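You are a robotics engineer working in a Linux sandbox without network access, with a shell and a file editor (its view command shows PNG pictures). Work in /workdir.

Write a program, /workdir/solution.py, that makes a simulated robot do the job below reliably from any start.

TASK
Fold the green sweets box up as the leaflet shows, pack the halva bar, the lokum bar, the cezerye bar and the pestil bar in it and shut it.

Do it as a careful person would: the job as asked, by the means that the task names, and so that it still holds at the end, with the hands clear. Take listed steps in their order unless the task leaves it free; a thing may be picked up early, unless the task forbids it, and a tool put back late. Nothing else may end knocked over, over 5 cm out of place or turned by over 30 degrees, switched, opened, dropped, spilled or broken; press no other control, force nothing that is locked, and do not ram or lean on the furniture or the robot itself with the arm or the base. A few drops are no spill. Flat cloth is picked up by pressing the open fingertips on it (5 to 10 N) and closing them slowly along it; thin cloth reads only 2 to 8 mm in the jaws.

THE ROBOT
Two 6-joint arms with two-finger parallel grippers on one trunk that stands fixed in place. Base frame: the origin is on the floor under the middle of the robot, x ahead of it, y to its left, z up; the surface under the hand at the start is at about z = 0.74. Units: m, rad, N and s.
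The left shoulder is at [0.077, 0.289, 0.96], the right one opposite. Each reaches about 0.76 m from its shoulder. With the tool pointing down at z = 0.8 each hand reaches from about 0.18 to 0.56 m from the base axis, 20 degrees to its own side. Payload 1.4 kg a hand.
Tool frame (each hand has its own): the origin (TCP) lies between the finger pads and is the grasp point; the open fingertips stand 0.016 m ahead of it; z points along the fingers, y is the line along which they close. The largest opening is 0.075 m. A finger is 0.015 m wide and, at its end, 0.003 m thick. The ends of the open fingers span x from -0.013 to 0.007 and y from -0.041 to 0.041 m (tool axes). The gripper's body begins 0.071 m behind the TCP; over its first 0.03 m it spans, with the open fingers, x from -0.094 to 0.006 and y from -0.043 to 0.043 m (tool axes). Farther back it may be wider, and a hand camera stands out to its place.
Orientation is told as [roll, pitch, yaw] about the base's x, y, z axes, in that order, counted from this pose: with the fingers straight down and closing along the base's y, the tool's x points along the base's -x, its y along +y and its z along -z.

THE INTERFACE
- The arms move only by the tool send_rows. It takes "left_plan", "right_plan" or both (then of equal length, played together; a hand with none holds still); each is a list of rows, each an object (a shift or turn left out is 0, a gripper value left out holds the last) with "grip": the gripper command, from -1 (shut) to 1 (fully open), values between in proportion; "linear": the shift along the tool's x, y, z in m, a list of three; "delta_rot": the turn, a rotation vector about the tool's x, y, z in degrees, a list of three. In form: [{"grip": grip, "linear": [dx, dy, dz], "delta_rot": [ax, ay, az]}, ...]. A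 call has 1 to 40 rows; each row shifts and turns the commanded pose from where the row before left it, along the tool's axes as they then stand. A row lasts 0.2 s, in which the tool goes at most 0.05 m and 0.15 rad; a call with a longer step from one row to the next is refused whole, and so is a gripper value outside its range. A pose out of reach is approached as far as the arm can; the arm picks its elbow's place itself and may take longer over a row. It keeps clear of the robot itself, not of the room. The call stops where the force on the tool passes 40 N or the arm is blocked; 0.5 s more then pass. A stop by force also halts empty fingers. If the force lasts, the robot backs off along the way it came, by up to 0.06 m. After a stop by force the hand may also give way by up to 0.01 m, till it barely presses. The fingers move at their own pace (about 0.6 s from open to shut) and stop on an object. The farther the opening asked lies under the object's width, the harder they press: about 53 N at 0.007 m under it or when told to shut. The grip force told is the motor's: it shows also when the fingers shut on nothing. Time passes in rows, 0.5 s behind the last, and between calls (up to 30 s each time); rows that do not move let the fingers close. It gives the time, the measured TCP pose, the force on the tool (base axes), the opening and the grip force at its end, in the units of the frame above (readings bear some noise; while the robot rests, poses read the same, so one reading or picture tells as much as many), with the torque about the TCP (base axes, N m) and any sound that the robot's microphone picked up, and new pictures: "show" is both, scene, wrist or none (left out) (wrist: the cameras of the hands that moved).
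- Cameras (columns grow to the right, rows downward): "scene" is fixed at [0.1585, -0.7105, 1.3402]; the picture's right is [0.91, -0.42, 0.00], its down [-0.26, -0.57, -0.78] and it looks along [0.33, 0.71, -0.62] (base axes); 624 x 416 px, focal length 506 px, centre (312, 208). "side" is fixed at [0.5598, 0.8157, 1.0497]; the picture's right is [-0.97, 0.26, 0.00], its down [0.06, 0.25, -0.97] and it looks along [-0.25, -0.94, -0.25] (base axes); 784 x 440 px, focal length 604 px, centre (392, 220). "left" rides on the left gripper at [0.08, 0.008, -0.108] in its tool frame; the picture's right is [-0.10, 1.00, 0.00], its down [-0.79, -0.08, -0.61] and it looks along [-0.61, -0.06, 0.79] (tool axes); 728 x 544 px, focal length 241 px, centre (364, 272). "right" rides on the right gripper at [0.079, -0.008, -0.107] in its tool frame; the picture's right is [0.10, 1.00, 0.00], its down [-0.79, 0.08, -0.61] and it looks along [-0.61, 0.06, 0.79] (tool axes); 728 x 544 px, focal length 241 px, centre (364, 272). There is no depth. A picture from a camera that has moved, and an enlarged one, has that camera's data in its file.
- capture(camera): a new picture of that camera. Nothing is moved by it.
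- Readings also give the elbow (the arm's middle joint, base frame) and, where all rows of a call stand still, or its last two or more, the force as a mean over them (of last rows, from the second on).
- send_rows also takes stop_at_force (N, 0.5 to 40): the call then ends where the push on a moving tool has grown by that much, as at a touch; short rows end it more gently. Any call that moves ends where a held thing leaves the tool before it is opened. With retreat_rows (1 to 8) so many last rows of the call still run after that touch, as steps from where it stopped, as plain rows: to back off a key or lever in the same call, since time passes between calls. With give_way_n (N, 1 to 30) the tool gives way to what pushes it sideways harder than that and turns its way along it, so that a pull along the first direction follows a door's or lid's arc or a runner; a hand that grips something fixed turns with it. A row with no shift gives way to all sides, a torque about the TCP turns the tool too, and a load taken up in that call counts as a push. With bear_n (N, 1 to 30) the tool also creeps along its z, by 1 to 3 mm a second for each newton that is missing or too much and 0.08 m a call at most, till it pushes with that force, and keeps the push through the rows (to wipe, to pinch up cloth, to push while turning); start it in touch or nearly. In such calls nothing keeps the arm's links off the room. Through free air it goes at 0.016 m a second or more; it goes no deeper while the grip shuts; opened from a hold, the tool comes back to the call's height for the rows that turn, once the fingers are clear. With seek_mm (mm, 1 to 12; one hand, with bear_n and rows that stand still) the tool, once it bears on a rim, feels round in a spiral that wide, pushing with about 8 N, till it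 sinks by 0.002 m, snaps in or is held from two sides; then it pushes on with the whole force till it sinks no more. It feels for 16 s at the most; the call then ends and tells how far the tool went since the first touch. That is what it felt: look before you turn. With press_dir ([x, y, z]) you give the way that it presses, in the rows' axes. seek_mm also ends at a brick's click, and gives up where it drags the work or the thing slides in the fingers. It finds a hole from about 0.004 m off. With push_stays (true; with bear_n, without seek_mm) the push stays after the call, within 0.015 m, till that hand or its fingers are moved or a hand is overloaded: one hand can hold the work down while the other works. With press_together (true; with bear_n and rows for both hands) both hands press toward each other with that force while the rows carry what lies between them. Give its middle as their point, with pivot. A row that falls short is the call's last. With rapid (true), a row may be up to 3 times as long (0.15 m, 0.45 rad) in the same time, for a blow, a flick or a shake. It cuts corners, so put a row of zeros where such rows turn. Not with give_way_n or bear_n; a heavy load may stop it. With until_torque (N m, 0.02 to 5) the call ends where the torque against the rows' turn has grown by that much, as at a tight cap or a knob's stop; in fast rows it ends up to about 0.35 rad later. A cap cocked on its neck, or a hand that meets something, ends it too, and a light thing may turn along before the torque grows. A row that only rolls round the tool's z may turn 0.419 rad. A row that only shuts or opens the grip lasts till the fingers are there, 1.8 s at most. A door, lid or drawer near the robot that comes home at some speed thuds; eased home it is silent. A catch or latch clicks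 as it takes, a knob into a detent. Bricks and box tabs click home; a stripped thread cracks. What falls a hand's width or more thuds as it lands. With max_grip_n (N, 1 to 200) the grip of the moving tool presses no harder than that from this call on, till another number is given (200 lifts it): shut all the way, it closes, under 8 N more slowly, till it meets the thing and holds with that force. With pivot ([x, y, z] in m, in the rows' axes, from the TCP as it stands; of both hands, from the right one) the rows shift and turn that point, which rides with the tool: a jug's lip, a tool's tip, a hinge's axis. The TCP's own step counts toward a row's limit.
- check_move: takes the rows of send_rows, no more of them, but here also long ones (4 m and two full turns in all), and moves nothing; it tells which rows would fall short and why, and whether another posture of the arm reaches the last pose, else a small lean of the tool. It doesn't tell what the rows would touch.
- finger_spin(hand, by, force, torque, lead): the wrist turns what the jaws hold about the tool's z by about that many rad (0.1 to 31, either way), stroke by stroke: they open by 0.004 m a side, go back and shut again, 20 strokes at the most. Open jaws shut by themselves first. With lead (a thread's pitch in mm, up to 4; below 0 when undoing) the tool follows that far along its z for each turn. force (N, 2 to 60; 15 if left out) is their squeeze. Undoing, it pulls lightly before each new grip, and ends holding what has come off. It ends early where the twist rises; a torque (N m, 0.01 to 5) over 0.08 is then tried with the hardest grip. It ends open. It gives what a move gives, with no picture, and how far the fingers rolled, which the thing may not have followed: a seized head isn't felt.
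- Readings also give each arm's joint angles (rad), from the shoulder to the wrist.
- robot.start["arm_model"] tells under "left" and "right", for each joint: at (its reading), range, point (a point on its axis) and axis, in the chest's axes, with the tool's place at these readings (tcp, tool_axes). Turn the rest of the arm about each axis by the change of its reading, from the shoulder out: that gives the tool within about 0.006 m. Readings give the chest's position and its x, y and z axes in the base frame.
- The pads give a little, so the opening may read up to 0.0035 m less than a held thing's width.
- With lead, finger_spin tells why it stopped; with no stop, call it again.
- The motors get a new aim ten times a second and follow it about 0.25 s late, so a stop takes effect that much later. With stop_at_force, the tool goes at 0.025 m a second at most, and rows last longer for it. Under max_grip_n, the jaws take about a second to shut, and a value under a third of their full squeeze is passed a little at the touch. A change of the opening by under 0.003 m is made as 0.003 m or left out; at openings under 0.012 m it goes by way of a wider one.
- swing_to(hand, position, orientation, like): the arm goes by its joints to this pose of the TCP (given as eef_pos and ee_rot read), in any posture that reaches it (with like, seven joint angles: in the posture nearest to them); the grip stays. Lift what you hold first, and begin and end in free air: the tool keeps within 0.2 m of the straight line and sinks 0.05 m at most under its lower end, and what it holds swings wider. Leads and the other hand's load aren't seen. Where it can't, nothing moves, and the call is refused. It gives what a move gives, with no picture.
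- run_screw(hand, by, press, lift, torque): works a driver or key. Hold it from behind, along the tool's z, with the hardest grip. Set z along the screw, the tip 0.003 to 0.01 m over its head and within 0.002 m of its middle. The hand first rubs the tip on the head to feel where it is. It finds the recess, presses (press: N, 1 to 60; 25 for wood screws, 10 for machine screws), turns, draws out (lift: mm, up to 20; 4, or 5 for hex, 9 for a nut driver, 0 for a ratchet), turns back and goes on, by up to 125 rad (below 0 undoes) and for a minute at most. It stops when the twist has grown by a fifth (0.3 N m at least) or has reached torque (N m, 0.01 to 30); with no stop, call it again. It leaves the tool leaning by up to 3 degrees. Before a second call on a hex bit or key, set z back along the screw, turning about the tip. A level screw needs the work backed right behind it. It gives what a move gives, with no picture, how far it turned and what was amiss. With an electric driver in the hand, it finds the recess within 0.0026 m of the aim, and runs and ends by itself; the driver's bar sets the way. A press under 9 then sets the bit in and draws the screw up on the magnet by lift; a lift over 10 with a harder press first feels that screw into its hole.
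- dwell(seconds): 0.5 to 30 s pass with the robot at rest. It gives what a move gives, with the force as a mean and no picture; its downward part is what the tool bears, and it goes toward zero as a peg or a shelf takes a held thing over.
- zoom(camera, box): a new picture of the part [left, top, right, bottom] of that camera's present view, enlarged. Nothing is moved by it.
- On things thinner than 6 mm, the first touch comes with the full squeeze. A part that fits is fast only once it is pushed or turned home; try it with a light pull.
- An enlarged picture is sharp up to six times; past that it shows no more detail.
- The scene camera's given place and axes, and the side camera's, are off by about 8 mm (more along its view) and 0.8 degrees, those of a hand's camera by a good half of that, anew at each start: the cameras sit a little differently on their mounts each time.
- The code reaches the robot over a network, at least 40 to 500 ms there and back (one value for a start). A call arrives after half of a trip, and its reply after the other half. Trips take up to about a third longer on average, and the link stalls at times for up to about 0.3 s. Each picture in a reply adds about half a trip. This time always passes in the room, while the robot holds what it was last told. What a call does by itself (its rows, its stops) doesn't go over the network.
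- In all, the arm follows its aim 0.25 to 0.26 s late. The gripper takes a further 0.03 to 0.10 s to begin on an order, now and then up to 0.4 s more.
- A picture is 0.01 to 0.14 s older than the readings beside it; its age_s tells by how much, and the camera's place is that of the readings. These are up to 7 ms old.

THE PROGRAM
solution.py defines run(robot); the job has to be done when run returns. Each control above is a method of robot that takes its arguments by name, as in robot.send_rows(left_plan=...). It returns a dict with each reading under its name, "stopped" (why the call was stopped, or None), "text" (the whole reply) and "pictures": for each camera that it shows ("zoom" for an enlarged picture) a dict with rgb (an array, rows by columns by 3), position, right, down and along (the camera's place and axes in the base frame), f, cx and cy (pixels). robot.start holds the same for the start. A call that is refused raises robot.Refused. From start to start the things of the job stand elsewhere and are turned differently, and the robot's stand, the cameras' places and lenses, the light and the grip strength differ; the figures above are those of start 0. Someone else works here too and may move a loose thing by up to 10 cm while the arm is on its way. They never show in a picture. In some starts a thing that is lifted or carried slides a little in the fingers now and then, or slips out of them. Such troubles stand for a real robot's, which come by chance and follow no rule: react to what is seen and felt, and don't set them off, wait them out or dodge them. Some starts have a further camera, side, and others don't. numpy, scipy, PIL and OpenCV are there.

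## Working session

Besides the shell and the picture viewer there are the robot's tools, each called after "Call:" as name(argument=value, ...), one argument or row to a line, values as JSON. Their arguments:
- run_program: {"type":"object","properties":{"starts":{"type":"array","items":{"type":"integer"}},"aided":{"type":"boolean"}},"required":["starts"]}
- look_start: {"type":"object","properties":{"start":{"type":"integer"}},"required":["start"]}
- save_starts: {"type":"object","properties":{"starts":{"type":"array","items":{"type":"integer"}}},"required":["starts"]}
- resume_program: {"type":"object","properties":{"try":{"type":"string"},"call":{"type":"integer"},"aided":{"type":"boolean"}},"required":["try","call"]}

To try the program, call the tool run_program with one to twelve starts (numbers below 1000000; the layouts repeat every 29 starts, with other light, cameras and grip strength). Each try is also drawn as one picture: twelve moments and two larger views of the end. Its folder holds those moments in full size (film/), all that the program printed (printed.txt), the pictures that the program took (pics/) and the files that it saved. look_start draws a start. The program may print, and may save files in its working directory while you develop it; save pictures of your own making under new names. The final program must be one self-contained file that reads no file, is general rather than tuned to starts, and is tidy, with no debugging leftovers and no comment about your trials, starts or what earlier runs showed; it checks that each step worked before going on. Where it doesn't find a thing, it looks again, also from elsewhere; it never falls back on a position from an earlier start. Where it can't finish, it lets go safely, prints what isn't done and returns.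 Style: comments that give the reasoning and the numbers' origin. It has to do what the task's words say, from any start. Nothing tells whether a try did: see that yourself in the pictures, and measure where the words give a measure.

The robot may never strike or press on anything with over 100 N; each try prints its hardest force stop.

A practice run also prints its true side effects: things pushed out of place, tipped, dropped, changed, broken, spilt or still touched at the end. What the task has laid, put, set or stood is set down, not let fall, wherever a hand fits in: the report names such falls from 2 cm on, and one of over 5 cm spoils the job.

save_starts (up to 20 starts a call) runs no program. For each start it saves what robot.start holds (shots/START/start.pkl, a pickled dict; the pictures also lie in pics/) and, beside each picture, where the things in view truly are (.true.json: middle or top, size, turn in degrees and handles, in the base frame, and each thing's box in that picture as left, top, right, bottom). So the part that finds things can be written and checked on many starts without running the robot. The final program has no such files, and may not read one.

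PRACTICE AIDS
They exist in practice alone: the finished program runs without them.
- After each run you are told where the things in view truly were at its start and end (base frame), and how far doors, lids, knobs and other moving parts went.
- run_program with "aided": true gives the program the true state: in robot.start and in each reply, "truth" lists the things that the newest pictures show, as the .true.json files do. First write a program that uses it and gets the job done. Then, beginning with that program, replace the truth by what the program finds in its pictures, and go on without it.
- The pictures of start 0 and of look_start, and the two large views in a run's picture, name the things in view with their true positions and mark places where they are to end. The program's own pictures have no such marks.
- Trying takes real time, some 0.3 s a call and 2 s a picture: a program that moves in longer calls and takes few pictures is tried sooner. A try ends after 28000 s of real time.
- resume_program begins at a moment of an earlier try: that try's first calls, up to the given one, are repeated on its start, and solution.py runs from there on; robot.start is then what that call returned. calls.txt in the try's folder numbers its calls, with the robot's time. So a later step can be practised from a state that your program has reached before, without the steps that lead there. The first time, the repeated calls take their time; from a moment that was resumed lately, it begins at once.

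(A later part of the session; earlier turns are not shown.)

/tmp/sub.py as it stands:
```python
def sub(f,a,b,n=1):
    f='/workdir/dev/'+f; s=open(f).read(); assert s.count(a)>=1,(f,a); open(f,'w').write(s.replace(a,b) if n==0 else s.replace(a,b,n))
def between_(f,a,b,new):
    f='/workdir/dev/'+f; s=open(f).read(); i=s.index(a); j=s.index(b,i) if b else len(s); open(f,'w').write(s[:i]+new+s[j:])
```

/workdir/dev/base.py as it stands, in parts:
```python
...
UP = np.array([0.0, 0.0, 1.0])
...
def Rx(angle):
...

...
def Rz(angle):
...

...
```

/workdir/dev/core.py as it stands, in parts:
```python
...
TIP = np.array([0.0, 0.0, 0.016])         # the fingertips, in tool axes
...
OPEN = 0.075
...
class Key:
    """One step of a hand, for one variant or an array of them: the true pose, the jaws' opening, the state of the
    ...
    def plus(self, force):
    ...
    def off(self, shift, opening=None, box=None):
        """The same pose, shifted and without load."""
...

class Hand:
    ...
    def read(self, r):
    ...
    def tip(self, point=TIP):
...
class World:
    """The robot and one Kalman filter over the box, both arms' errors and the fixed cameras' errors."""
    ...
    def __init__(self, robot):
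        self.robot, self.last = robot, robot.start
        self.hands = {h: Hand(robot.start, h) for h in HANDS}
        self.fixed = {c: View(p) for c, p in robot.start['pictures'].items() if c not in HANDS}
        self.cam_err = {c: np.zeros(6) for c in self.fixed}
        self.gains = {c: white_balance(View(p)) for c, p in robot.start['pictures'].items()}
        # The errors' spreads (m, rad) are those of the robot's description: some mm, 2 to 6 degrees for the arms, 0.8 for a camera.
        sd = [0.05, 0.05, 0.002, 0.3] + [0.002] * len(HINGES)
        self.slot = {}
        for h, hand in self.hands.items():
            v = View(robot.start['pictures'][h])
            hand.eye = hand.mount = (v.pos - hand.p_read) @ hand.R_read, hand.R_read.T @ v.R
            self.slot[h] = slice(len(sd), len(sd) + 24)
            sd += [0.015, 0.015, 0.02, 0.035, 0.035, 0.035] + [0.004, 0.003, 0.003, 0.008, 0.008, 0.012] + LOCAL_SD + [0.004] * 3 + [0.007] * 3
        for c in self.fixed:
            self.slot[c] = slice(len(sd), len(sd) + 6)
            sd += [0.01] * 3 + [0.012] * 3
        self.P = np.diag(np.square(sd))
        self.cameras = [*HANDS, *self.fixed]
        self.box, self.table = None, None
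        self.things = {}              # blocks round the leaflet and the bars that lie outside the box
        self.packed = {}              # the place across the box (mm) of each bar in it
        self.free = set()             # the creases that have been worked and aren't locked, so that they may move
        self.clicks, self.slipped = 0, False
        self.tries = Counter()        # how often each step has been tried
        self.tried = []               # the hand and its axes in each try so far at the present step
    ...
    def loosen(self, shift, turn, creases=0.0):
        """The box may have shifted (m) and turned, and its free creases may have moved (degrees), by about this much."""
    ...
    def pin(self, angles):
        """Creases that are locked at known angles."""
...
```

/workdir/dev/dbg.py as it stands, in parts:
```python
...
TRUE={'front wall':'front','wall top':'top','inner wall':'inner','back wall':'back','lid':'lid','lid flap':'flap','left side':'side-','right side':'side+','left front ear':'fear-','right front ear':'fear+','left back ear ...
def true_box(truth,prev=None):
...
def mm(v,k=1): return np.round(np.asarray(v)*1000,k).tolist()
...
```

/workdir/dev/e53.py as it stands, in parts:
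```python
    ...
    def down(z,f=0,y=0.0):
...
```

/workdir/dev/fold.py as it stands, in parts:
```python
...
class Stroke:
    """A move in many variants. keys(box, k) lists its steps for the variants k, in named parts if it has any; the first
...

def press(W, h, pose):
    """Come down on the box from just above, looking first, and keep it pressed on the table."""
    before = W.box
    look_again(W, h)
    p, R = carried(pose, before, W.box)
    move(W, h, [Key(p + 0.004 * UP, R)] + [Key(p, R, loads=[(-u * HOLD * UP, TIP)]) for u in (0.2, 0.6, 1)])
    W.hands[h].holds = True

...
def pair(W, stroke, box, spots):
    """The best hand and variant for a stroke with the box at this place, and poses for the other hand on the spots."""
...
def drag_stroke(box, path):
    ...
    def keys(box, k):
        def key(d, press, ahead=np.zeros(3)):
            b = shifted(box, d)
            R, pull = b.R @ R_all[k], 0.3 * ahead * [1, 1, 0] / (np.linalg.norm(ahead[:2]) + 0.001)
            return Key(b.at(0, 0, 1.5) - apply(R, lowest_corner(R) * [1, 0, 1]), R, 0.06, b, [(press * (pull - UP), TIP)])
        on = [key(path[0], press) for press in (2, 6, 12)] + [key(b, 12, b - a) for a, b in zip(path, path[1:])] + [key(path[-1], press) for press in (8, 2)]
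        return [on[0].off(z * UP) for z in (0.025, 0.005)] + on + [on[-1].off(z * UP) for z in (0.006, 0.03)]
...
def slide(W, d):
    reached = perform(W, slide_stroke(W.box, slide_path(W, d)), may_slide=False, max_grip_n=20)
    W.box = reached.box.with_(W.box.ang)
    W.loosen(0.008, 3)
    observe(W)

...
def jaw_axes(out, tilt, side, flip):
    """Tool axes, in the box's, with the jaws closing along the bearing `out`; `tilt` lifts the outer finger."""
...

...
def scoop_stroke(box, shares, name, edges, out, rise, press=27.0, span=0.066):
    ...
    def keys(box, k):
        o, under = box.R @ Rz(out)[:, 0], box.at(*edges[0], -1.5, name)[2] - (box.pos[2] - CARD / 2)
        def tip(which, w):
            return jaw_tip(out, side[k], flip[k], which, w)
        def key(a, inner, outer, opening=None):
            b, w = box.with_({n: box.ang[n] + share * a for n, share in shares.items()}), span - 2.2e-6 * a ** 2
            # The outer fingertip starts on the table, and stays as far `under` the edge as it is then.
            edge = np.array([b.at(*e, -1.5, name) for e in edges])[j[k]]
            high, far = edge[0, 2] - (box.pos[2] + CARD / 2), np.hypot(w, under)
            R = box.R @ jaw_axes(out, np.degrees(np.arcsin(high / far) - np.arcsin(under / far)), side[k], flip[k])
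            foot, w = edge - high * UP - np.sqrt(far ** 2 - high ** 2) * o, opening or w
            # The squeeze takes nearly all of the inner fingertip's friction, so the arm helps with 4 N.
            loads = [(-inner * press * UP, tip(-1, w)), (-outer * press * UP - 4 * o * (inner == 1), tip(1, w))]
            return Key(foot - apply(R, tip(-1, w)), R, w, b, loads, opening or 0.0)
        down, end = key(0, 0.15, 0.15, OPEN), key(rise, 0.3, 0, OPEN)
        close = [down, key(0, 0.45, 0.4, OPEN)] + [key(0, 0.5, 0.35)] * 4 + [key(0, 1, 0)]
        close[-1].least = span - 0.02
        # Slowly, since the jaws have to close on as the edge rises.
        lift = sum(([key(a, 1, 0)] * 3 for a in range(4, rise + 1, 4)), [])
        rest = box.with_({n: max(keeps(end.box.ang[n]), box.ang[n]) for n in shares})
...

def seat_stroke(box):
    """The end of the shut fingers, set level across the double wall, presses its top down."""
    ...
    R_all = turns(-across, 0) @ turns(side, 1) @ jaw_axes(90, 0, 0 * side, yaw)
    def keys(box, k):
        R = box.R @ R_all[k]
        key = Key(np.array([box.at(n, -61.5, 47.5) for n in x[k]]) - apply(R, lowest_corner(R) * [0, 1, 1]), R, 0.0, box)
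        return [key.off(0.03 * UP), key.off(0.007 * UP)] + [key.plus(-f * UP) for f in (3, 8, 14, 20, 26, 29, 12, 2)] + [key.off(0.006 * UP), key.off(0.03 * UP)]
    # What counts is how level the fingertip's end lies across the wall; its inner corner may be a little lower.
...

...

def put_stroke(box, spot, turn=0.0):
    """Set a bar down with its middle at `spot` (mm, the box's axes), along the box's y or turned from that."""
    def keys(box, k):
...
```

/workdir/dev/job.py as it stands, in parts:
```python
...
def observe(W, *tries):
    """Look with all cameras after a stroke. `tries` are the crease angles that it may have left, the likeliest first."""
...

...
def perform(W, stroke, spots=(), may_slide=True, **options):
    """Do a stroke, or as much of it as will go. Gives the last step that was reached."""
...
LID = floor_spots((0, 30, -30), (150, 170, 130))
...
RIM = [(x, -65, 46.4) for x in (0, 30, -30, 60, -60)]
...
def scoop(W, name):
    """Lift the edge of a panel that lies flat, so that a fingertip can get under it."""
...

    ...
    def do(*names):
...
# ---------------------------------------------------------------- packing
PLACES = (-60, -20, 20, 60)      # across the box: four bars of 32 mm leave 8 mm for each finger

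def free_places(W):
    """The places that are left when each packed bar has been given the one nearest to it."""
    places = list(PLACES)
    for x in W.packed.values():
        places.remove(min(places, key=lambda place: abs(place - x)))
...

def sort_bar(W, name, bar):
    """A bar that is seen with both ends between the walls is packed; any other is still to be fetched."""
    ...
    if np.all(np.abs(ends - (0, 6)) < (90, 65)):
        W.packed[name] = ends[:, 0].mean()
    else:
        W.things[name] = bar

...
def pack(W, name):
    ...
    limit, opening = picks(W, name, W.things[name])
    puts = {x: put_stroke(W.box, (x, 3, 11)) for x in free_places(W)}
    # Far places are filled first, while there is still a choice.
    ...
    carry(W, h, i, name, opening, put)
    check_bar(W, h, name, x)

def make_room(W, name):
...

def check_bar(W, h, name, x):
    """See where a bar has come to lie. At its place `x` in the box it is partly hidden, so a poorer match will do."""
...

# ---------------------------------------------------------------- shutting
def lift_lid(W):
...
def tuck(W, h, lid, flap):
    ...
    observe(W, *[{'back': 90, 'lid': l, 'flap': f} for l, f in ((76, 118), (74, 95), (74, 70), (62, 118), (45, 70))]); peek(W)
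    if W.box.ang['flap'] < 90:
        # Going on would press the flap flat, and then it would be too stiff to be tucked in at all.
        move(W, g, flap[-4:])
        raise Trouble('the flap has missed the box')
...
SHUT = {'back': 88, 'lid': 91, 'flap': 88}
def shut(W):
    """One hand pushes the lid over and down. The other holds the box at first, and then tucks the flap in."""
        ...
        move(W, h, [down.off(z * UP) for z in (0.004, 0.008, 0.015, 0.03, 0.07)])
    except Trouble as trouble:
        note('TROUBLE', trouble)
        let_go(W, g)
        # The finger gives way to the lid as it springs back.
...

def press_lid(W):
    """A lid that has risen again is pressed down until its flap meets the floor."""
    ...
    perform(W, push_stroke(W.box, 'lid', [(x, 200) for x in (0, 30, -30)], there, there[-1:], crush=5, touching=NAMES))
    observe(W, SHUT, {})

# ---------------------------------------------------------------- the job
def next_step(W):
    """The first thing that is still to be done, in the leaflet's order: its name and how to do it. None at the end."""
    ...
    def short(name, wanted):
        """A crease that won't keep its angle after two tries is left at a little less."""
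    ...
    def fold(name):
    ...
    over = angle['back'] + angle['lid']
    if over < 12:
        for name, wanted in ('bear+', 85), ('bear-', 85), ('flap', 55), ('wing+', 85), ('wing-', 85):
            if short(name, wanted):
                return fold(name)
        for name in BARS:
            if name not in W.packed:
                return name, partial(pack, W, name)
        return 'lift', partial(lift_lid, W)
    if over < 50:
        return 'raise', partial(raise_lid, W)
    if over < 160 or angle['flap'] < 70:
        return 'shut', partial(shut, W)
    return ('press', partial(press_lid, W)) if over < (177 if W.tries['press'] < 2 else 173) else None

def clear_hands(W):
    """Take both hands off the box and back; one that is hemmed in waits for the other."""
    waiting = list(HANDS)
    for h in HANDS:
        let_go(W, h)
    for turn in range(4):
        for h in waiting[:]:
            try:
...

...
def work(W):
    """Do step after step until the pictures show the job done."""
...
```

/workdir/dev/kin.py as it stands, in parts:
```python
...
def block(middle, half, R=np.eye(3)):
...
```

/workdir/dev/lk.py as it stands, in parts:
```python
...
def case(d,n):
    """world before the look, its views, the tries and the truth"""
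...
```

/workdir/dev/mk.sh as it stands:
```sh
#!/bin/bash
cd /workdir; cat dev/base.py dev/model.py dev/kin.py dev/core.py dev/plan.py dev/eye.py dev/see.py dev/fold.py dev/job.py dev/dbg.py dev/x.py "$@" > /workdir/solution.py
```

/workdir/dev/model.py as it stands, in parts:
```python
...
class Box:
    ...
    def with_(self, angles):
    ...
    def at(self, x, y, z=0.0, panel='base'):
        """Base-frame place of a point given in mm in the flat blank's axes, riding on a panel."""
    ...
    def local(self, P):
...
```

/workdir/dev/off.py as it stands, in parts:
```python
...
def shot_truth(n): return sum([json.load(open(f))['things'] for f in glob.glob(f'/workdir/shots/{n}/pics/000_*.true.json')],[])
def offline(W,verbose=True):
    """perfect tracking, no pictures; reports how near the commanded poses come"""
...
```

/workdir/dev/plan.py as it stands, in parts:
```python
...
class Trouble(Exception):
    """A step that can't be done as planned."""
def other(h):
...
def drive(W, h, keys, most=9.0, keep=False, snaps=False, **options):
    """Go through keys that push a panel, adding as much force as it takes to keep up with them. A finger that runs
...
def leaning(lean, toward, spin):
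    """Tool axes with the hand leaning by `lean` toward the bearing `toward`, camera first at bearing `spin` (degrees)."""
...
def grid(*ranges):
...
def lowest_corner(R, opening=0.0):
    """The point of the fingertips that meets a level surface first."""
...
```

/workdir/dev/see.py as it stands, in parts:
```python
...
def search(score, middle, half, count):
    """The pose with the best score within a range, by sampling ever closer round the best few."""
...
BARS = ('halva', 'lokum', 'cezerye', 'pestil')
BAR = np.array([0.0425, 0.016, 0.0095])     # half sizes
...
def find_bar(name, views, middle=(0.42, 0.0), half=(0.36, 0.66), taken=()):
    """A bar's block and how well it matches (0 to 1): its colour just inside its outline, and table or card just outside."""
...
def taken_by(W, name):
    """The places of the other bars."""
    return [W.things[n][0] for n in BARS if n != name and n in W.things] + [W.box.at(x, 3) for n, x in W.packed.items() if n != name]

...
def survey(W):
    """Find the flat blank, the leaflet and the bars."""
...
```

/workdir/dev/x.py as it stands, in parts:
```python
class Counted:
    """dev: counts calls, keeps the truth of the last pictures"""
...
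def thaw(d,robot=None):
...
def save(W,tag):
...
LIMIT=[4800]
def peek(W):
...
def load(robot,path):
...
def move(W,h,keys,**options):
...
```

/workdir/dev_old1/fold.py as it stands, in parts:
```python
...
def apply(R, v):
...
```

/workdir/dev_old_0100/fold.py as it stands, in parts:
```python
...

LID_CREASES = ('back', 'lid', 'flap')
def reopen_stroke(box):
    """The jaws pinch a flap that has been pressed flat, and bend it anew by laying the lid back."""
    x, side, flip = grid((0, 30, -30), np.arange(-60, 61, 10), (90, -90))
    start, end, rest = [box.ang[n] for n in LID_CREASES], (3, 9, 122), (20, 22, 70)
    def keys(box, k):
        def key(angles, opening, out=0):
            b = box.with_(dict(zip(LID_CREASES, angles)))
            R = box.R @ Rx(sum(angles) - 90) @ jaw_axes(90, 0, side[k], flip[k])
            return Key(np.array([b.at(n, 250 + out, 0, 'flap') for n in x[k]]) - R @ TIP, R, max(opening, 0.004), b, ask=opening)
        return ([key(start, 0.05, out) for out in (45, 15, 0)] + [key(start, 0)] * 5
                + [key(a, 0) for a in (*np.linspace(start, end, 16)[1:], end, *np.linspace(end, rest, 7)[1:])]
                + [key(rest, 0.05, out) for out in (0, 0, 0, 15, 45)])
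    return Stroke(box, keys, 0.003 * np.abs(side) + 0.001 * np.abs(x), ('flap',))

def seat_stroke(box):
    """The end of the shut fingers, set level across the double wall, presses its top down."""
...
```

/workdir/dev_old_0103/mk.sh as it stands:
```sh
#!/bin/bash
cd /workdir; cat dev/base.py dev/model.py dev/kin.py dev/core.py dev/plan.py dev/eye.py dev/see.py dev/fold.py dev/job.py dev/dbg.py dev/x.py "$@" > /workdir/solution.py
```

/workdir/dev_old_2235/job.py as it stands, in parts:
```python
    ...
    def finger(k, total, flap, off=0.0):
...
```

View /workdir/tmp_v3.png

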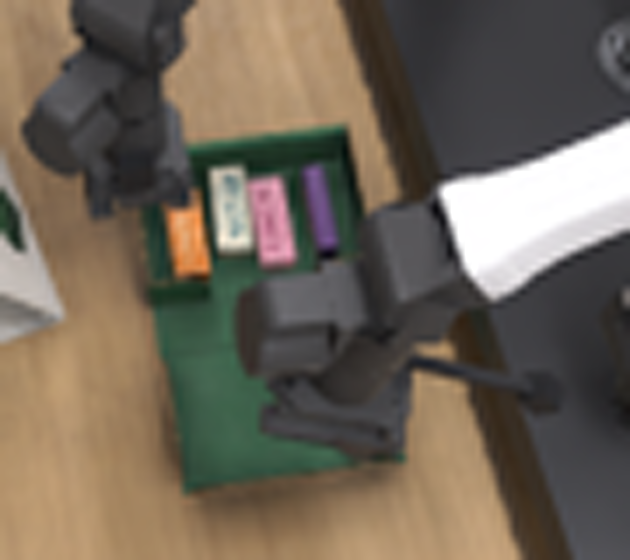

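```bash
cd /workdir/dev && python3 - <<'E'
exec(open('/tmp/sub.py').read())
# gentle landings
sub('fold.py',"for u in (0.2, 0.6, 1)])","for u in (*LANDING, 0.7, 1)])")
sub('fold.py','''def press(W, h, pose):''','''# The soft arm makes a force by aiming centimetres too deep, so it would strike if the force rose quickly before it has landed.
LANDING = (0.03, 0.1, 0.18, 0.28, 0.45)     # shares of about 14 N, row by row
def press(W, h, pose):''')
sub('fold.py',"on = [key(path[0], press) for press in (2, 6, 12)]","on = [key(path[0], 12 * u) for u in (*LANDING, 0.7, 1)]")
sub('fold.py',"close = [down, key(0, 0.45, 0.4, OPEN)] +","close = [key(0, u / 4, u / 4, OPEN) for u in (*LANDING, 0.7, 1.1)] + [key(0, 0.45, 0.4, OPEN)] +")
sub('fold.py',"down, end = key(0, 0.15, 0.15, OPEN), key","down, end = key(0, 0, 0, OPEN), key")
sub('fold.py',"for f in (3, 8, 14, 20, 26, 29, 12, 2)]","for f in (0.5, 1.5, 3, 5, 9, 14, 20, 26, 29, 12, 2)]")
# nudge
sub('fold.py','''def put_stroke(box, spot, turn=0.0):''','''def nudge_stroke(box, x, start, end):
    """The shut fingertips press on a packed bar with 4 N and drag it along the box's y, which takes half of that."""
    lean, toward, spin = grid((5, 20, 35), np.arange(0, 360, 30), np.arange(0, 360, 24))
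    def keys(box, k):
        R = box.R @ leaning(lean[k], toward[k], spin[k])
        def key(y, press, pull=0):
            return Key(box.at(x, y, 20.5) - apply(R, lowest_corner(R)), R, 0.0, box, [(pull * box.R[:, 1] - press * UP, TIP)])
        on = [key(start, f) for f in (0.5, 1.5, 3, 4)] + [key(y, 4, 2) for y in (*np.linspace(start, end, 5), end)] + [key(end, 1)]
        return [on[0].off(z * UP) for z in (0.045, 0.005)] + on + [on[-1].off(z * UP) for z in (0.006, 0.06)]
    return Stroke(box, keys, 0.003 * lean, ())

def put_stroke(box, spot, turn=0.0):''')
sub('fold.py','''def seat_stroke(box):''','''LID_CREASES = ('back', 'lid', 'flap')
def rebend_stroke(box):
    """The jaws pinch the flap of the raised lid and take that back nearly flat without turning, which bends the flap anew."""
    x, side, flip = grid((0, 30, -30, 55, -55), np.arange(-60, 61, 10), (90, -90))
    start, bent, over, rest = [box.ang[n] for n in LID_CREASES], (3, 4, 135), (52, 16, 74), (26, 11, 74)
    def keys(box, k):
        def key(angles, opening, out=0.0):
            # The hand leans by 52 degrees at most; the lid gives way to that as the jaws shut.
            b, R = box.with_(dict(zip(LID_CREASES, angles))), box.R @ Rx(min(sum(angles) - 90, 52)) @ jaw_axes(90, 0, side[k], flip[k])
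            spots = np.array([b.at(n, 249 + out, 0, 'flap') for n in x[k]])
            return Key(spots - R @ TIP, R, max(opening, 0.004), b, ask=opening)
        held = [start] * 5 + [a for ends in ((start, bent, 16), (bent, over, 10), (over, rest, 5)) for a in np.linspace(*ends)]
        return [key(start, 0.046, 45), key(start, 0.046)] + [key(a, 0) for a in held] + [key(rest, 0.04)] * 2 + [key(rest, 0.04, 50)]
    return Stroke(box, keys, 0.002 * np.abs(side) + 0.001 * np.abs(x), ('flap', 'lid'))

def seat_stroke(box):''')
sub('see.py',"[W.box.at(x, 3) for n, x in W.packed.items() if n != name]","[W.box.at(*place) for n, place in W.packed.items() if n != name]")
sub('core.py',"# the place across the box (mm) of each bar in it","# the place in the box (mm) of each bar in it")
sub('job.py','''leave 8 mm for each finger
''','''leave 8 mm for each finger
ROW = 4                          # half-way between the tucked flap and the back ears
''')
sub('job.py',"    for x in W.packed.values():","    for x, _ in W.packed.values():")
sub('job.py','''        W.packed[name] = ends[:, 0].mean()
    else:
''','''        W.packed[name] = ends.mean(0)
    else:
        W.packed.pop(name, None)
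''')
sub('job.py',"put_stroke(W.box, (x, 3, 11))","put_stroke(W.box, (x, ROW, 11))")
sub('job.py',"    check_bar(W, h, name, x)\n","    check_bar(W, name, W.hands[h].tip(), x)\n")
between_('job.py','def check_bar(W, h, name, x):','# ---------------------------------------------------------------- shutting','''def check_bar(W, name, near, x):
    """See where a bar has come to lie. At its place `x` in the box it is partly hidden, so a poorer match will do."""
    bar, match = find_bar(name, observe(W), near[:2], (0.06, 0.06), taken_by(W, name))
    note('  match', round(float(match), 2))
    if match > (0.3 if x is not None and np.linalg.norm(W.box.local(bar[0])[:2] - (x, ROW)) < 24 else 0.42):
        sort_bar(W, name, bar)

def nudge(W, name):
    """Drag a bar away from the front wall, where the flap would land on it."""
    x, y = W.packed[name]
    perform(W, nudge_stroke(W.box, x, y, ROW), LID)
    W.packed[name] = np.array([x, ROW])
    check_bar(W, name, W.box.at(x, ROW), x)

''')
sub('job.py','''    if W.box.ang['flap'] < 90:
        # Going on would press the flap flat, and then it would be too stiff to be tucked in at all.
''','''    if W.box.ang['flap'] < 98:
        # Going on would press the flap flat.
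''')
between_('job.py','''        W.loosen(0.008, 3)
        observe(W, SHUT, {'back': 90, 'lid': 85''','''    except Trouble as trouble:
        note('TROUBLE', trouble)
        let_go''','''        down = hand.key().off(0, 0.0)
        move(W, h, [down.plus(-f * UP) for f in (3, 6, 6, 6, 3, 1)])
        move(W, h, [down.off(z * UP) for z in (0.004, 0.008, 0.015, 0.035)])
        # The flap can't be seen in the box, but only there does it keep the lid from rising with the finger.
        W.loosen(0.008, 3)
        observe(W, SHUT, {'back': 90, 'lid': 58, 'flap': 50}, {'back': 88, 'lid': 44, 'flap': was['flap']}); peek(W)
        if W.box.ang['back'] + W.box.ang['lid'] < 160:
            raise Trouble('the lid does not stay shut')
        move(W, h, [down.off(0.07 * UP)])
''')
sub('job.py','''def press_lid(W):''','''def rebend_flap(W):
    """A flap that has been pressed flat is too stiff to be tucked in."""
    was = [W.box.ang[n] for n in LID_CREASES]
    perform(W, rebend_stroke(W.box), RIM, max_grip_n=30)
    views = observe(W, *[dict(zip(LID_CREASES, a)) for a in ((24, 12, 72), (33, 18, 72), (14, 8, 72), (24, 12, 45), was)])
    for name, (x, y) in list(W.packed.items()):
        note('  bar now', name, x, y, [(np.round(W.box.local(b[0])), round(float(m), 2)) for b, m in [find_bar(name, views, W.box.at(x, y)[:2], (0.03, 0.03), taken_by(W, name))]])

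def press_lid(W):''')
between_('job.py',"    if over < 12:\n","def clear_hands",'''    if over < 12:
        for name, wanted in ('bear+', 85), ('bear-', 85), ('flap', 55), ('wing+', 85), ('wing-', 85):
            if short(name, wanted):
                return fold(name)
        for name in BARS:
            if name not in W.packed:
                return name, partial(pack, W, name)
            # The flap needs the floor up to -53 mm, and a bar's place is seen to about 5 mm.
            if W.packed[name][1] - 1000 * BAR[0] < -48 and W.tries[name + ' back'] < 3:
                return name + ' back', partial(nudge, W, name)
        return 'lift', partial(lift_lid, W)
    if over < 50:
        return 'raise', partial(raise_lid, W)
    if over < 160:
        # The flap is bent anew if it looks flattened, and after every other failure in any case.
        due = W.tries['shut'] - 2 * W.tries['flap again'] + (angle['flap'] < 60) + (angle['flap'] < 45) >= 2
        return ('flap again', partial(rebend_flap, W)) if due else ('shut', partial(shut, W))
    W.pin({'flap': 268 - over})
    return ('press', partial(press_lid, W)) if over < (177 if W.tries['press'] < 2 else 173) else None

''')
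sub('job.py',"    observe(W, SHUT, {})\n","    observe(W, {'back': SHUT['back'], 'lid': SHUT['lid']}, {})\n")
E
cat > /tmp/o1.py <<'E'
exec(open('/workdir/dev/off.py').read())
import glob,time
note=lambda *a:None
for d in sorted(glob.glob('/workdir/runs/10[01]_start*')):
    m=re.search(r'STEP shut #1 call (\d+)',open(d+'/log.txt').read())
    if not m: continue
    W=thaw(pickle.load(open(f'{d}/state_{int(m[1]):04d}.pkl','rb'))[0])
    b0=W.box; t=time.time()
    W.box=b0.with_(dict(back=53,lid=50,flap=45))
    st=rebend_stroke(W.box); r=pair(W,st,W.box,RIM); r0=pair(W,st,W.box,())
    W.box=b0.with_(dict(back=0,lid=0)); n=[round(pair(W,nudge_stroke(W.box,x,-10,4),W.box,LID)[0],2) for x in (-60,60)]
    print(d[-12:],mm(b0.pos[:2],0),round(b0.yaw),'bound',(st.bound>0.5).sum(),'rebend',round(r[0],2),r[1],r[2],'alone',round(r0[0],2),r0[1],'nudge',n,round(time.time()-t),flush=True)
E
python3 /tmp/o1.py
```

```text
100_start101 [413.0, -54.0] 3 bound 37 rebend -9 None None alone 1.06 right nudge [np.float64(1.19), np.float64(1.15)] 7
100_start104 [426.0, -64.0] 1 bound 36 rebend -9 None None alone 1.06 right nudge [np.float64(1.19), np.float64(1.15)] 6
100_start106 [416.0, -155.0] -25 bound 38 rebend 0.16 right 87 alone 1.11 right nudge [np.float64(1.1), np.float64(1.16)] 4
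100_start107 [420.0, -65.0] -9 bound 36 rebend -9 None None alone 1.06 right nudge [np.float64(1.14), np.float64(1.15)] 5
/100_start61 [442.0, -4.0] 8 bound 36 rebend -9 None None alone 1.04 right nudge [np.float64(1.15), np.float64(1.15)] 6
/100_start62 [391.0, -4.0] -9 bound 36 rebend 0.35 left 31 alone 1.0 right nudge [np.float64(1.19), np.float64(1.15)] 8
/100_start87 [432.0, -49.0] -1 bound 36 rebend -9 None None alone 1.06 right nudge [np.float64(1.19), np.float64(1.15)] 7
/100_start89 [362.0, -51.0] -26 bound 36 rebend -9 None None alone 1.08 right nudge [np.float64(1.16), np.float64(1.16)] 7
/100_start94 [381.0, -189.0] -15 bound 37 rebend -9 None None alone 1.05 right nudge [np.float64(1.16), np.float64(1.14)] 5
/100_start96 [307.0, -67.0] -128 bound 37 rebend 0.87 right 14 alone 0.99 right nudge [np.float64(1.12), np.float64(1.03)] 7
/100_start97 [356.0, -83.0] -11 bound 36 rebend -9 None None alone 1.11 right nudge [np.float64(1.14), np.float64(1.14)] 5
101_start110 [304.0, 105.0] -152 bound 35 rebend -9 None None alone 1.07 left nudge [np.float64(1.13), np.float64(1.01)] 6
101_start112 [376.0, -42.0] -9 bound 40 rebend -9 None None alone 1.1 right nudge [np.float64(1.12), np.float64(1.12)] 5
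101_start113 [463.0, 51.0] 132 bound 35 rebend 0.09 left 74 alone 0.73 left nudge [np.float64(1.05), np.float64(1.07)] 5
101_start114 [377.0, -16.0] -27 bound 36 rebend 0.71 left 7 alone 0.77 right nudge [np.float64(1.18), np.float64(1.15)] 7
101_start115 [483.0, -5.0] -168 bound 40 rebend 0.45 right 20 alone 0.45 right nudge [np.float64(1.08), np.float64(1.15)] 5
101_start116 [390.0, -17.0] -14 bound 36 rebend 0.35 left 31 alone 1.01 right nudge [np.float64(1.18), np.float64(1.15)] 7
101_start117 [390.0, 69.0] -2 bound 40 rebend 0.1 left 31 alone 0.56 right nudge [-9, np.float64(0.54)] 4
101_start118 [442.0, 82.0] 9 bound 36 rebend -9 None None alone -9 None nudge [np.float64(0.06), np.float64(1.06)] 6
101_start119 [355.0, 41.0] -14 bound 39 rebend 0.4 left 33 alone 0.49 left nudge [-9, np.float64(1.15)] 5
```

```bash
cd /workdir/dev && python3 - <<'E'
exec(open('/tmp/sub.py').read())
sub('job.py',"perform(W, rebend_stroke(W.box), RIM, max_grip_n=30)","perform(W, rebend_stroke(W.box), max_grip_n=30)")
E
cat > sab.py <<'E'
MOST_TRIES=6; LIMIT[0]=5700
_tuck,_put=tuck,put_stroke
SAB={}
def tuck(W,h,lid,flap):
    if SAB.pop('flap',0):
        note('SABOTAGE flap'); move(W,other(h),[flap[0].off(-0.03*W.box.R[:,1])])
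        return drive(W,h,[lid[t] for t in sorted(lid)[1:]],7)
    return _tuck(W,h,lid,flap)
_pack=pack
def pack(W,name):
    global put_stroke
    if name=='lokum' and W.tries[name]==1:
        note('SABOTAGE bar'); put_stroke=lambda box,spot,turn=0.0:_put(box,(spot[0],-10,11) if spot[1]==ROW else spot,turn)
    try: _pack(W,name)
    finally: put_stroke=_put
def true_bars(W):
    T={t['name']:t for c in W.cameras for t in W.robot.capture(camera=c).get('truth',[])}
    if 'green sweets box' in T:
        B=true_box(list(T.values())); note('  TRUE BARS',{n[:6]:np.round(B.local(t['centre'])).tolist() for n,t in T.items() if n.endswith('bar') and 'centre' in t})
_nudge=nudge
def nudge(W,name):
    true_bars(W); _nudge(W,name); true_bars(W)
def run2(robot):
    W=World(Counted(robot)); SAB['flap']=int(robot.start['left_eef_pos'][0]*1e4+0.5)%4>0
    try:
        survey(W); work(W); note('DONE')
    except Trouble as e: note('GIVE UP',e)
    clear_hands(W); save(W,'end'); peek(W); print(dict(W.tries))
E
cat > /tmp/o2.py <<'E'
exec(open('/workdir/dev/off.py').read())
exec(open('/workdir/dev/sab.py').read())
print(shot_truth(3)[-3:])
d='/workdir/runs/101_start116'
m=re.search(r'STEP shut #1 call (\d+)',open(d+'/log.txt').read())
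W=offline(thaw(pickle.load(open(f'{d}/state_{int(m[1]):04d}.pkl','rb'))[0]))
W.packed={n:np.array([x,-9.]) for n,x in W.packed.items()}
def look(W,cams,tries=({},)): W.box=W.box.with_(tries[0]); return []
def find_bar(name,views,mid,*a): return block([*mid,.75],BAR,W.box.R@Rz(90)),0.7
b0=W.box
SAB['flap']=1; shut(W); print(next_step(W)); clear_hands(W)
W.box=b0; shut(W); print(next_step(W)); press_lid(W); clear_hands(W)
W.box=b0.with_(dict(back=53,lid=50,flap=50)); s=next_step(W); print(s[0]); s[1](); print(next_step(W)[0]); clear_hands(W)
W.box=b0.with_({'back':0,'lid':0,'wing+':90,'wing-':90,'bear+':90,'bear-':90}); s=next_step(W); print(s[0]); _nudge(W,'halva'); print(W.packed,next_step(W)[0])
W.box=W.box.with_({'flap':0}); scoop(W,'flap'); print(W.stat)
E
python3 /tmp/o2.py 2>&1 | cut -c1-330; cd ..; dev/mk.sh dev/sab.py
```

```text
[{'name': 'green sweets box right lid wing', 'centre': [0.324, 0.214, 0.741], 'handles': [[0.331, 0.228, 0.741]], 'moves': 'turns', 'axis': [0.38, -0.93, 0.0], 'pivot': [0.309, 0.205, 0.741], 'now': 0.0, 'shut_open': [90.0, 0.0], 'box': [358, 140, 427, 189]}, {'name': 'green sweets box lid', 'centre': [0.224, 0.17, 0.741], 'move
READY left 386 0.95
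TUCK 540
  now [390.0, -17.0] -14 front 89 top 90 inner 89 back 90 lid 54 flap 73 side+ 90 fear+ 90 bear+ 91 wing+ 92 side- 90 fear- 90 bear- 93 wing- 89
MISS -2.4
SABOTAGE flap
  now [390.0, -17.0] -14 front 89 top 90 inner 89 back 88 lid 91 flap 88 side+ 90 fear+ 90 bear+ 91 wing+ 92 side- 90 fear- 90 bear- 93 wing- 89
  now [390.0, -17.0] -14 front 89 top 90 inner 89 back 88 lid 91 flap 88 side+ 90 fear+ 90 bear+ 91 wing+ 92 side- 90 fear- 90 bear- 93 wing- 89
None
READY left 2092 0.91
TUCK 180
  now [390.0, -17.0] -14 front 89 top 90 inner 89 back 90 lid 54 flap 73 side+ 90 fear+ 90 bear+ 91 wing+ 92 side- 90 fear- 90 bear- 93 wing- 89
MISS -2.2
  now [390.0, -17.0] -14 front 89 top 90 inner 89 back 90 lid 76 flap 118 side+ 90 fear+ 90 bear+ 91 wing+ 92 side- 90 fear- 90 bear- 93 wing- 89
  tucked lag [0.0, -0.0, 0.0] [-0.7 -2.9 -2.1]
  now [390.0, -17.0] -14 front 89 top 90 inner 89 back 88 lid 91 flap 88 side+ 90 fear+ 90 bear+ 91 wing+ 92 side- 90 fear- 90 bear- 93 wing- 89
  now [390.0, -17.0] -14 front 89 top 90 inner 89 back 88 lid 91 flap 88 side+ 90 fear+ 90 bear+ 91 wing+ 92 side- 90 fear- 90 bear- 93 wing- 89
None
READY right 1034 1.19
  now [390.0, -17.0] -14 front 89 top 90 inner 89 back 88 lid 91 flap 89 side+ 90 fear+ 90 bear+ 91 wing+ 92 side- 90 fear- 90 bear- 93 wing- 89
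flap again
READY right 7 1.01
  now [390.0, -17.0] -14 front 89 top 90 inner 89 back 24 lid 12 flap 72 side+ 90 fear+ 90 bear+ 91 wing+ 92 side- 90 fear- 90 bear- 93 wing- 89
  bar now halva 58.732948575977 -9.0 [(array([59., -9.,  9.]), 0.7)]
  bar now lokum 19.351069261078113 -9.0 [(array([19., -9.,  9.]), 0.7)]
  bar now cezerye -18.8260034430727 -9.0 [(array([-19.,  -9.,   9.]), 0.7)]
  bar now pestil -57.20996262792005 -9.0 [(array([-57.,  -9.,   9.]), 0.7)]
raise
halva back
READY right 277 1.1
  now [390.0, -17.0] -14 front 89 top 90 inner 89 flap 73 side+ 90 fear+ 90 bear+ 90 wing+ 90 side- 90 fear- 90 bear- 90 wing- 90
  match 0.7
  laid [[59.0, -39.0], [59.0, 47.0]]
{'halva': array([58.73294858,  4.        ]), 'lokum': array([19.35106926, -9.        ]), 'cezerye': array([-18.82600344,  -9.        ]), 'pestil': array([-57.20996263,  -9.        ])} lokum back
READY left 9 1.06
  now [390.0, -17.0] -14 front 89 top 90 inner 89 flap 17 side+ 90 fear+ 90 bear+ 90 wing+ 90 side- 90 fear- 90 bear- 90 wing- 90
{'calls': 173, 'rows': 770, 'looks': 0, 'arm': np.float64(0.04331425123400431), 'trunk': np.float64(0.04477434286170455)}
```

Call:
run_program(
  starts=[1002,1005,1008,1011,1014,1015,1016,1017,1018,1020,1022,1024],
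  aided=true,
)

```text
start 1002: the program ran to its end; ended at 3524 s after 2433 calls; force stops 2, the hardest at 42 N; side effects: none; picture: runs/108_start1002/film.png
truly, at the start (base frame, m): green sweets box middle [0.44, 0.028, 0.741], turned 2.0 degrees; halva bar middle [0.518, 0.425, 0.749], turned 56.0 degrees; green sweets box inside top [0.44, 0.03, 0.743], turned 2.0 degrees; lokum bar middle [0.415, 0.356, 0.749], turned -158.0 degrees; cezerye bar middle [0.44, -0.282, 0.749], turned 84.0 degrees; pestil bar middle [0.562, -0.302, 0.749], turned -83.0 degrees; green sweets box left lid wing middle [0.325, 0.2, 0.741], turned to 0.0 degrees (shut 90.0, open 0.0); green sweets box lid middle [0.434, 0.201, 0.741], turned to -0.0 degrees (shut 90.0, open 0.0); green sweets box left back ear middle [0.318, 0.112, 0.741], turned to 0.0 degrees (shut 90.0, open 0.0); green sweets box lid flap middle [0.431, 0.28, 0.741], turned to 0.0 degrees (shut 90.0, open 0.0); green sweets box back wall middle [0.437, 0.117, 0.741], turned to -0.0 degrees (shut 90.0, open 0.0); green sweets box left side middle [0.321, 0.023, 0.741], turned to 0.0 degrees (shut 90.0, open 0.0); green sweets box right lid wing middle [0.542, 0.208, 0.741], turned to 0.0 degrees (shut 90.0, open 0.0); green sweets box right back ear middle [0.556, 0.121, 0.741], turned to 0.0 degrees (shut 90.0, open 0.0); green sweets box left front ear middle [0.325, -0.068, 0.741], turned to -0.0 degrees (shut 90.0, open 0.0); green sweets box right side middle [0.559, 0.032, 0.741], turned to 0.0 degrees (shut 90.0, open 0.0)
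truly, at the end (base frame, m): green sweets box middle [0.423, -0.001, 0.741], turned 169.0 degrees; halva bar middle [0.488, -0.001, 0.752], turned -106.0 degrees; green sweets box inside top [0.423, -0.003, 0.743], turned 169.0 degrees; lokum bar middle [0.448, 0.009, 0.752], turned 79.0 degrees; cezerye bar middle [0.412, 0.001, 0.752], turned 77.0 degrees; pestil bar middle [0.37, 0.021, 0.752], turned -100.0 degrees; green sweets box lid flap middle [0.392, -0.164, 0.877], turned to 75.4 degrees (shut 90.0, open 0.0); green sweets box right lid wing middle [0.308, -0.112, 0.825], turned to 89.7 degrees (shut 90.0, open 0.0); green sweets box lid middle [0.397, -0.141, 0.813], turned to 26.3 degrees (shut 90.0, open 0.0); green sweets box left lid wing middle [0.489, -0.146, 0.825], turned to 89.5 degrees (shut 90.0, open 0.0); green sweets box right front ear middle [0.369, 0.074, 0.763], turned to 89.6 degrees (shut 90.0, open 0.0); green sweets box wall top middle [0.435, 0.061, 0.787], turned to 84.8 degrees (shut 90.0, open 0.0); green sweets box back wall middle [0.407, -0.086, 0.752], turned to 28.3 degrees (shut 90.0, open 0.0); green sweets box front wall middle [0.435, 0.064, 0.764], turned to 89.4 degrees (shut 90.0, open 0.0); green sweets box right back ear middle [0.342, -0.048, 0.763], turned to 95.0 degrees (shut 90.0, open 0.0); green sweets box inner wall middle [0.434, 0.057, 0.765], turned to 94.3 degrees (shut 90.0, open 0.0)
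truly, parts that move: green sweets box left lid wing turns from 90 (shut) to 0 (open) degrees: 0 at the start, 0 to 165.2 on the way, 89.5 at the end; green sweets box lid turns from 90 (shut) to 0 (open) degrees: -0 at the start, -0.9 to 87.7 on the way, 26.3 at the end; green sweets box left back ear turns from 90 (shut) to 0 (open) degrees: 0 at the start, -26.6 to 160.7 on the way, 89.9 at the end; green sweets box lid flap turns from 90 (shut) to 0 (open) degrees: 0 at the start, 0 to 138.3 on the way, 75.4 at the end; green sweets box back wall turns from 90 (shut) to 0 (open) degrees: -0 at the start, -1.7 to 90.6 on the way, 28.3 at the end; green sweets box left side turns from 90 (shut) to 0 (open) degrees: 0 at the start, 0 to 143.4 on the way, 91.5 at the end; green sweets box right lid wing turns from 90 (shut) to 0 (open) degrees: 0 at the start, 0 to 164.8 on the way, 89.7 at the end; green sweets box right back ear turns from 90 (shut) to 0 (open) degrees: 0 at the start, -30 to 164.9 on the way, 95 at the end
{'side- edge': 1, 'side-': 2, 'side+ edge': 2, 'side+': 2, 'fear+': 4, 'fear-': 2, 'bear+': 3, 'bear-': 1, 'side+ upright': 1, 'side- upright': 1, 'inner edge': 2, 'front': 2, 'roll': 3, 'flap edge': 2, 'flap': 1, 'wing+ edge': 3, 'wing+': 2, 'wing- edge': 2, 'wing-': 1, 'halva': 1, 'lokum': 1, 'cezerye': 2, 'pestil': 1, 'lift': 1, 'raise': 3, 'shut': 6, 'flap again': 3, 'press': 2}

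start 1005: the program ran to its end; ended at 3124 s after 1967 calls; force stops 0; side effects: none; picture: runs/108_start1005/film.png
truly, at the start (base frame, m): green sweets box middle [0.434, -0.166, 0.741], turned 13.0 degrees; halva bar middle [0.344, 0.216, 0.749], turned -124.0 degrees; green sweets box inside top [0.434, -0.165, 0.743], turned 13.0 degrees; lokum bar middle [0.306, 0.319, 0.749], turned -19.0 degrees; cezerye bar middle [0.463, -0.431, 0.749], turned 146.0 degrees; pestil bar middle [0.662, -0.386, 0.749], turned 99.0 degrees; green sweets box left lid wing middle [0.289, -0.019, 0.741], turned to 0.0 degrees (shut 90.0, open 0.0); green sweets box lid flap middle [0.377, 0.08, 0.741], turned to 0.0 degrees (shut 90.0, open 0.0); green sweets box lid middle [0.395, 0.002, 0.741], turned to -0.0 degrees (shut 90.0, open 0.0); green sweets box left side middle [0.318, -0.193, 0.741], turned to 0.0 degrees (shut 90.0, open 0.0); green sweets box left back ear middle [0.298, -0.107, 0.741], turned to 0.0 degrees (shut 90.0, open 0.0); green sweets box left front ear middle [0.339, -0.283, 0.741], turned to -0.0 degrees (shut 90.0, open 0.0); green sweets box back wall middle [0.414, -0.079, 0.741], turned to -0.0 degrees (shut 90.0, open 0.0); green sweets box right lid wing middle [0.501, 0.03, 0.741], turned to 0.0 degrees (shut 90.0, open 0.0); green sweets box front wall middle [0.454, -0.253, 0.741], turned to -0.0 degrees (shut 90.0, open 0.0); green sweets box wall top middle [0.46, -0.279, 0.741], turned to -0.0 degrees (shut 90.0, open 0.0)
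truly, at the end (base frame, m): green sweets box middle [0.402, -0.07, 0.741], turned -13.0 degrees; green sweets box inside top [0.402, -0.069, 0.743], turned -13.0 degrees; pestil bar middle [0.336, -0.07, 0.752], turned -103.0 degrees; green sweets box wall top middle [0.387, -0.132, 0.787], turned to 87.5 degrees (shut 90.0, open 0.0); green sweets box lid flap middle [0.389, -0.124, 0.781], turned to 90.3 degrees (shut 90.0, open 0.0); green sweets box left front ear middle [0.321, -0.116, 0.763], turned to 89.6 degrees (shut 90.0, open 0.0); green sweets box front wall middle [0.386, -0.135, 0.764], turned to 89.4 degrees (shut 90.0, open 0.0); green sweets box inner wall middle [0.388, -0.128, 0.765], turned to 91.6 degrees (shut 90.0, open 0.0); green sweets box right front ear middle [0.452, -0.147, 0.763], turned to 89.6 degrees (shut 90.0, open 0.0); green sweets box lid middle [0.403, -0.063, 0.793], turned to 87.5 degrees (shut 90.0, open 0.0); green sweets box left lid wing middle [0.313, -0.046, 0.776], turned to 89.9 degrees (shut 90.0, open 0.0); green sweets box left side middle [0.308, -0.048, 0.764], turned to 91.6 degrees (shut 90.0, open 0.0); green sweets box right lid wing middle [0.491, -0.088, 0.776], turned to 92.2 degrees (shut 90.0, open 0.0); green sweets box right side middle [0.495, -0.092, 0.764], turned to 91.6 degrees (shut 90.0, open 0.0); green sweets box back wall middle [0.417, -0.004, 0.764], turned to 86.7 degrees (shut 90.0, open 0.0); green sweets box right back ear middle [0.485, -0.025, 0.763], turned to 89.4 degrees (shut 90.0, open 0.0)
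truly, parts that move: green sweets box left lid wing turns from 90 (shut) to 0 (open) degrees: 0 at the start, 0 to 160.8 on the way, 89.9 at the end; green sweets box lid flap turns from 90 (shut) to 0 (open) degrees: 0 at the start, 0 to 136.4 on the way, 90.3 at the end; green sweets box lid turns from 90 (shut) to 0 (open) degrees: -0 at the start, -2.3 to 87.6 on the way, 87.5 at the end; green sweets box left side turns from 90 (shut) to 0 (open) degrees: 0 at the start, 0 to 142.2 on the way, 91.6 at the end; green sweets box left back ear turns from 90 (shut) to 0 (open) degrees: 0 at the start, -33.3 to 159.8 on the way, 89.4 at the end; green sweets box left front ear turns from 90 (shut) to 0 (open) degrees: -0 at the start, -33.2 to 155 on the way, 89.6 at the end; green sweets box back wall turns from 90 (shut) to 0 (open) degrees: -0 at the start, -0.3 to 90.6 on the way, 86.7 at the end; green sweets box right lid wing turns from 90 (shut) to 0 (open) degrees: 0 at the start, 0 to 168.7 on the way, 92.2 at the end
{'side- edge': 1, 'side-': 2, 'side+ edge': 1, 'side+': 2, 'fear+': 1, 'fear-': 1, 'bear+': 1, 'bear-': 1, 'side- upright': 1, 'inner edge': 3, 'front': 1, 'roll': 1, 'flap edge': 1, 'flap': 1, 'wing+ edge': 2, 'wing+': 1, 'wing- edge': 1, 'wing-': 2, 'halva': 1, 'lokum': 1, 'lokum back': 1, 'cezerye': 1, 'pestil': 2, 'lift': 2, 'raise': 4, 'shut': 6, 'flap again': 2, 'press': 1}

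start 1008: the program ran to its end; ended at 2053 s after 1370 calls; force stops 0; side effects: none; picture: runs/108_start1008/film.png
truly, at the start (base frame, m): green sweets box middle [0.29, 0.142, 0.741], turned -142.0 degrees; halva bar middle [0.202, 0.334, 0.749], turned 172.0 degrees; green sweets box inside top [0.291, 0.14, 0.743], turned -142.0 degrees; lokum bar middle [0.386, 0.383, 0.749], turned 65.0 degrees; cezerye bar middle [0.193, -0.14, 0.749], turned -54.0 degrees; pestil bar middle [0.367, -0.245, 0.749], turned 173.0 degrees; green sweets box right back ear middle [0.251, -0.001, 0.741], turned to 0.0 degrees (shut 90.0, open 0.0); green sweets box left front ear middle [0.327, 0.287, 0.741], turned to -0.0 degrees (shut 90.0, open 0.0); green sweets box right lid wing middle [0.313, -0.064, 0.741], turned to 0.0 degrees (shut 90.0, open 0.0); green sweets box wall top middle [0.219, 0.232, 0.741], turned to -0.0 degrees (shut 90.0, open 0.0); green sweets box right side middle [0.196, 0.068, 0.741], turned to 0.0 degrees (shut 90.0, open 0.0); green sweets box inner wall middle [0.203, 0.252, 0.741], turned to 0.0 degrees (shut 90.0, open 0.0); green sweets box front wall middle [0.235, 0.212, 0.741], turned to -0.0 degrees (shut 90.0, open 0.0); green sweets box back wall middle [0.345, 0.071, 0.741], turned to -0.0 degrees (shut 90.0, open 0.0); green sweets box left side middle [0.384, 0.215, 0.741], turned to 0.0 degrees (shut 90.0, open 0.0); green sweets box lid middle [0.397, 0.005, 0.741], turned to -0.0 degrees (shut 90.0, open 0.0)
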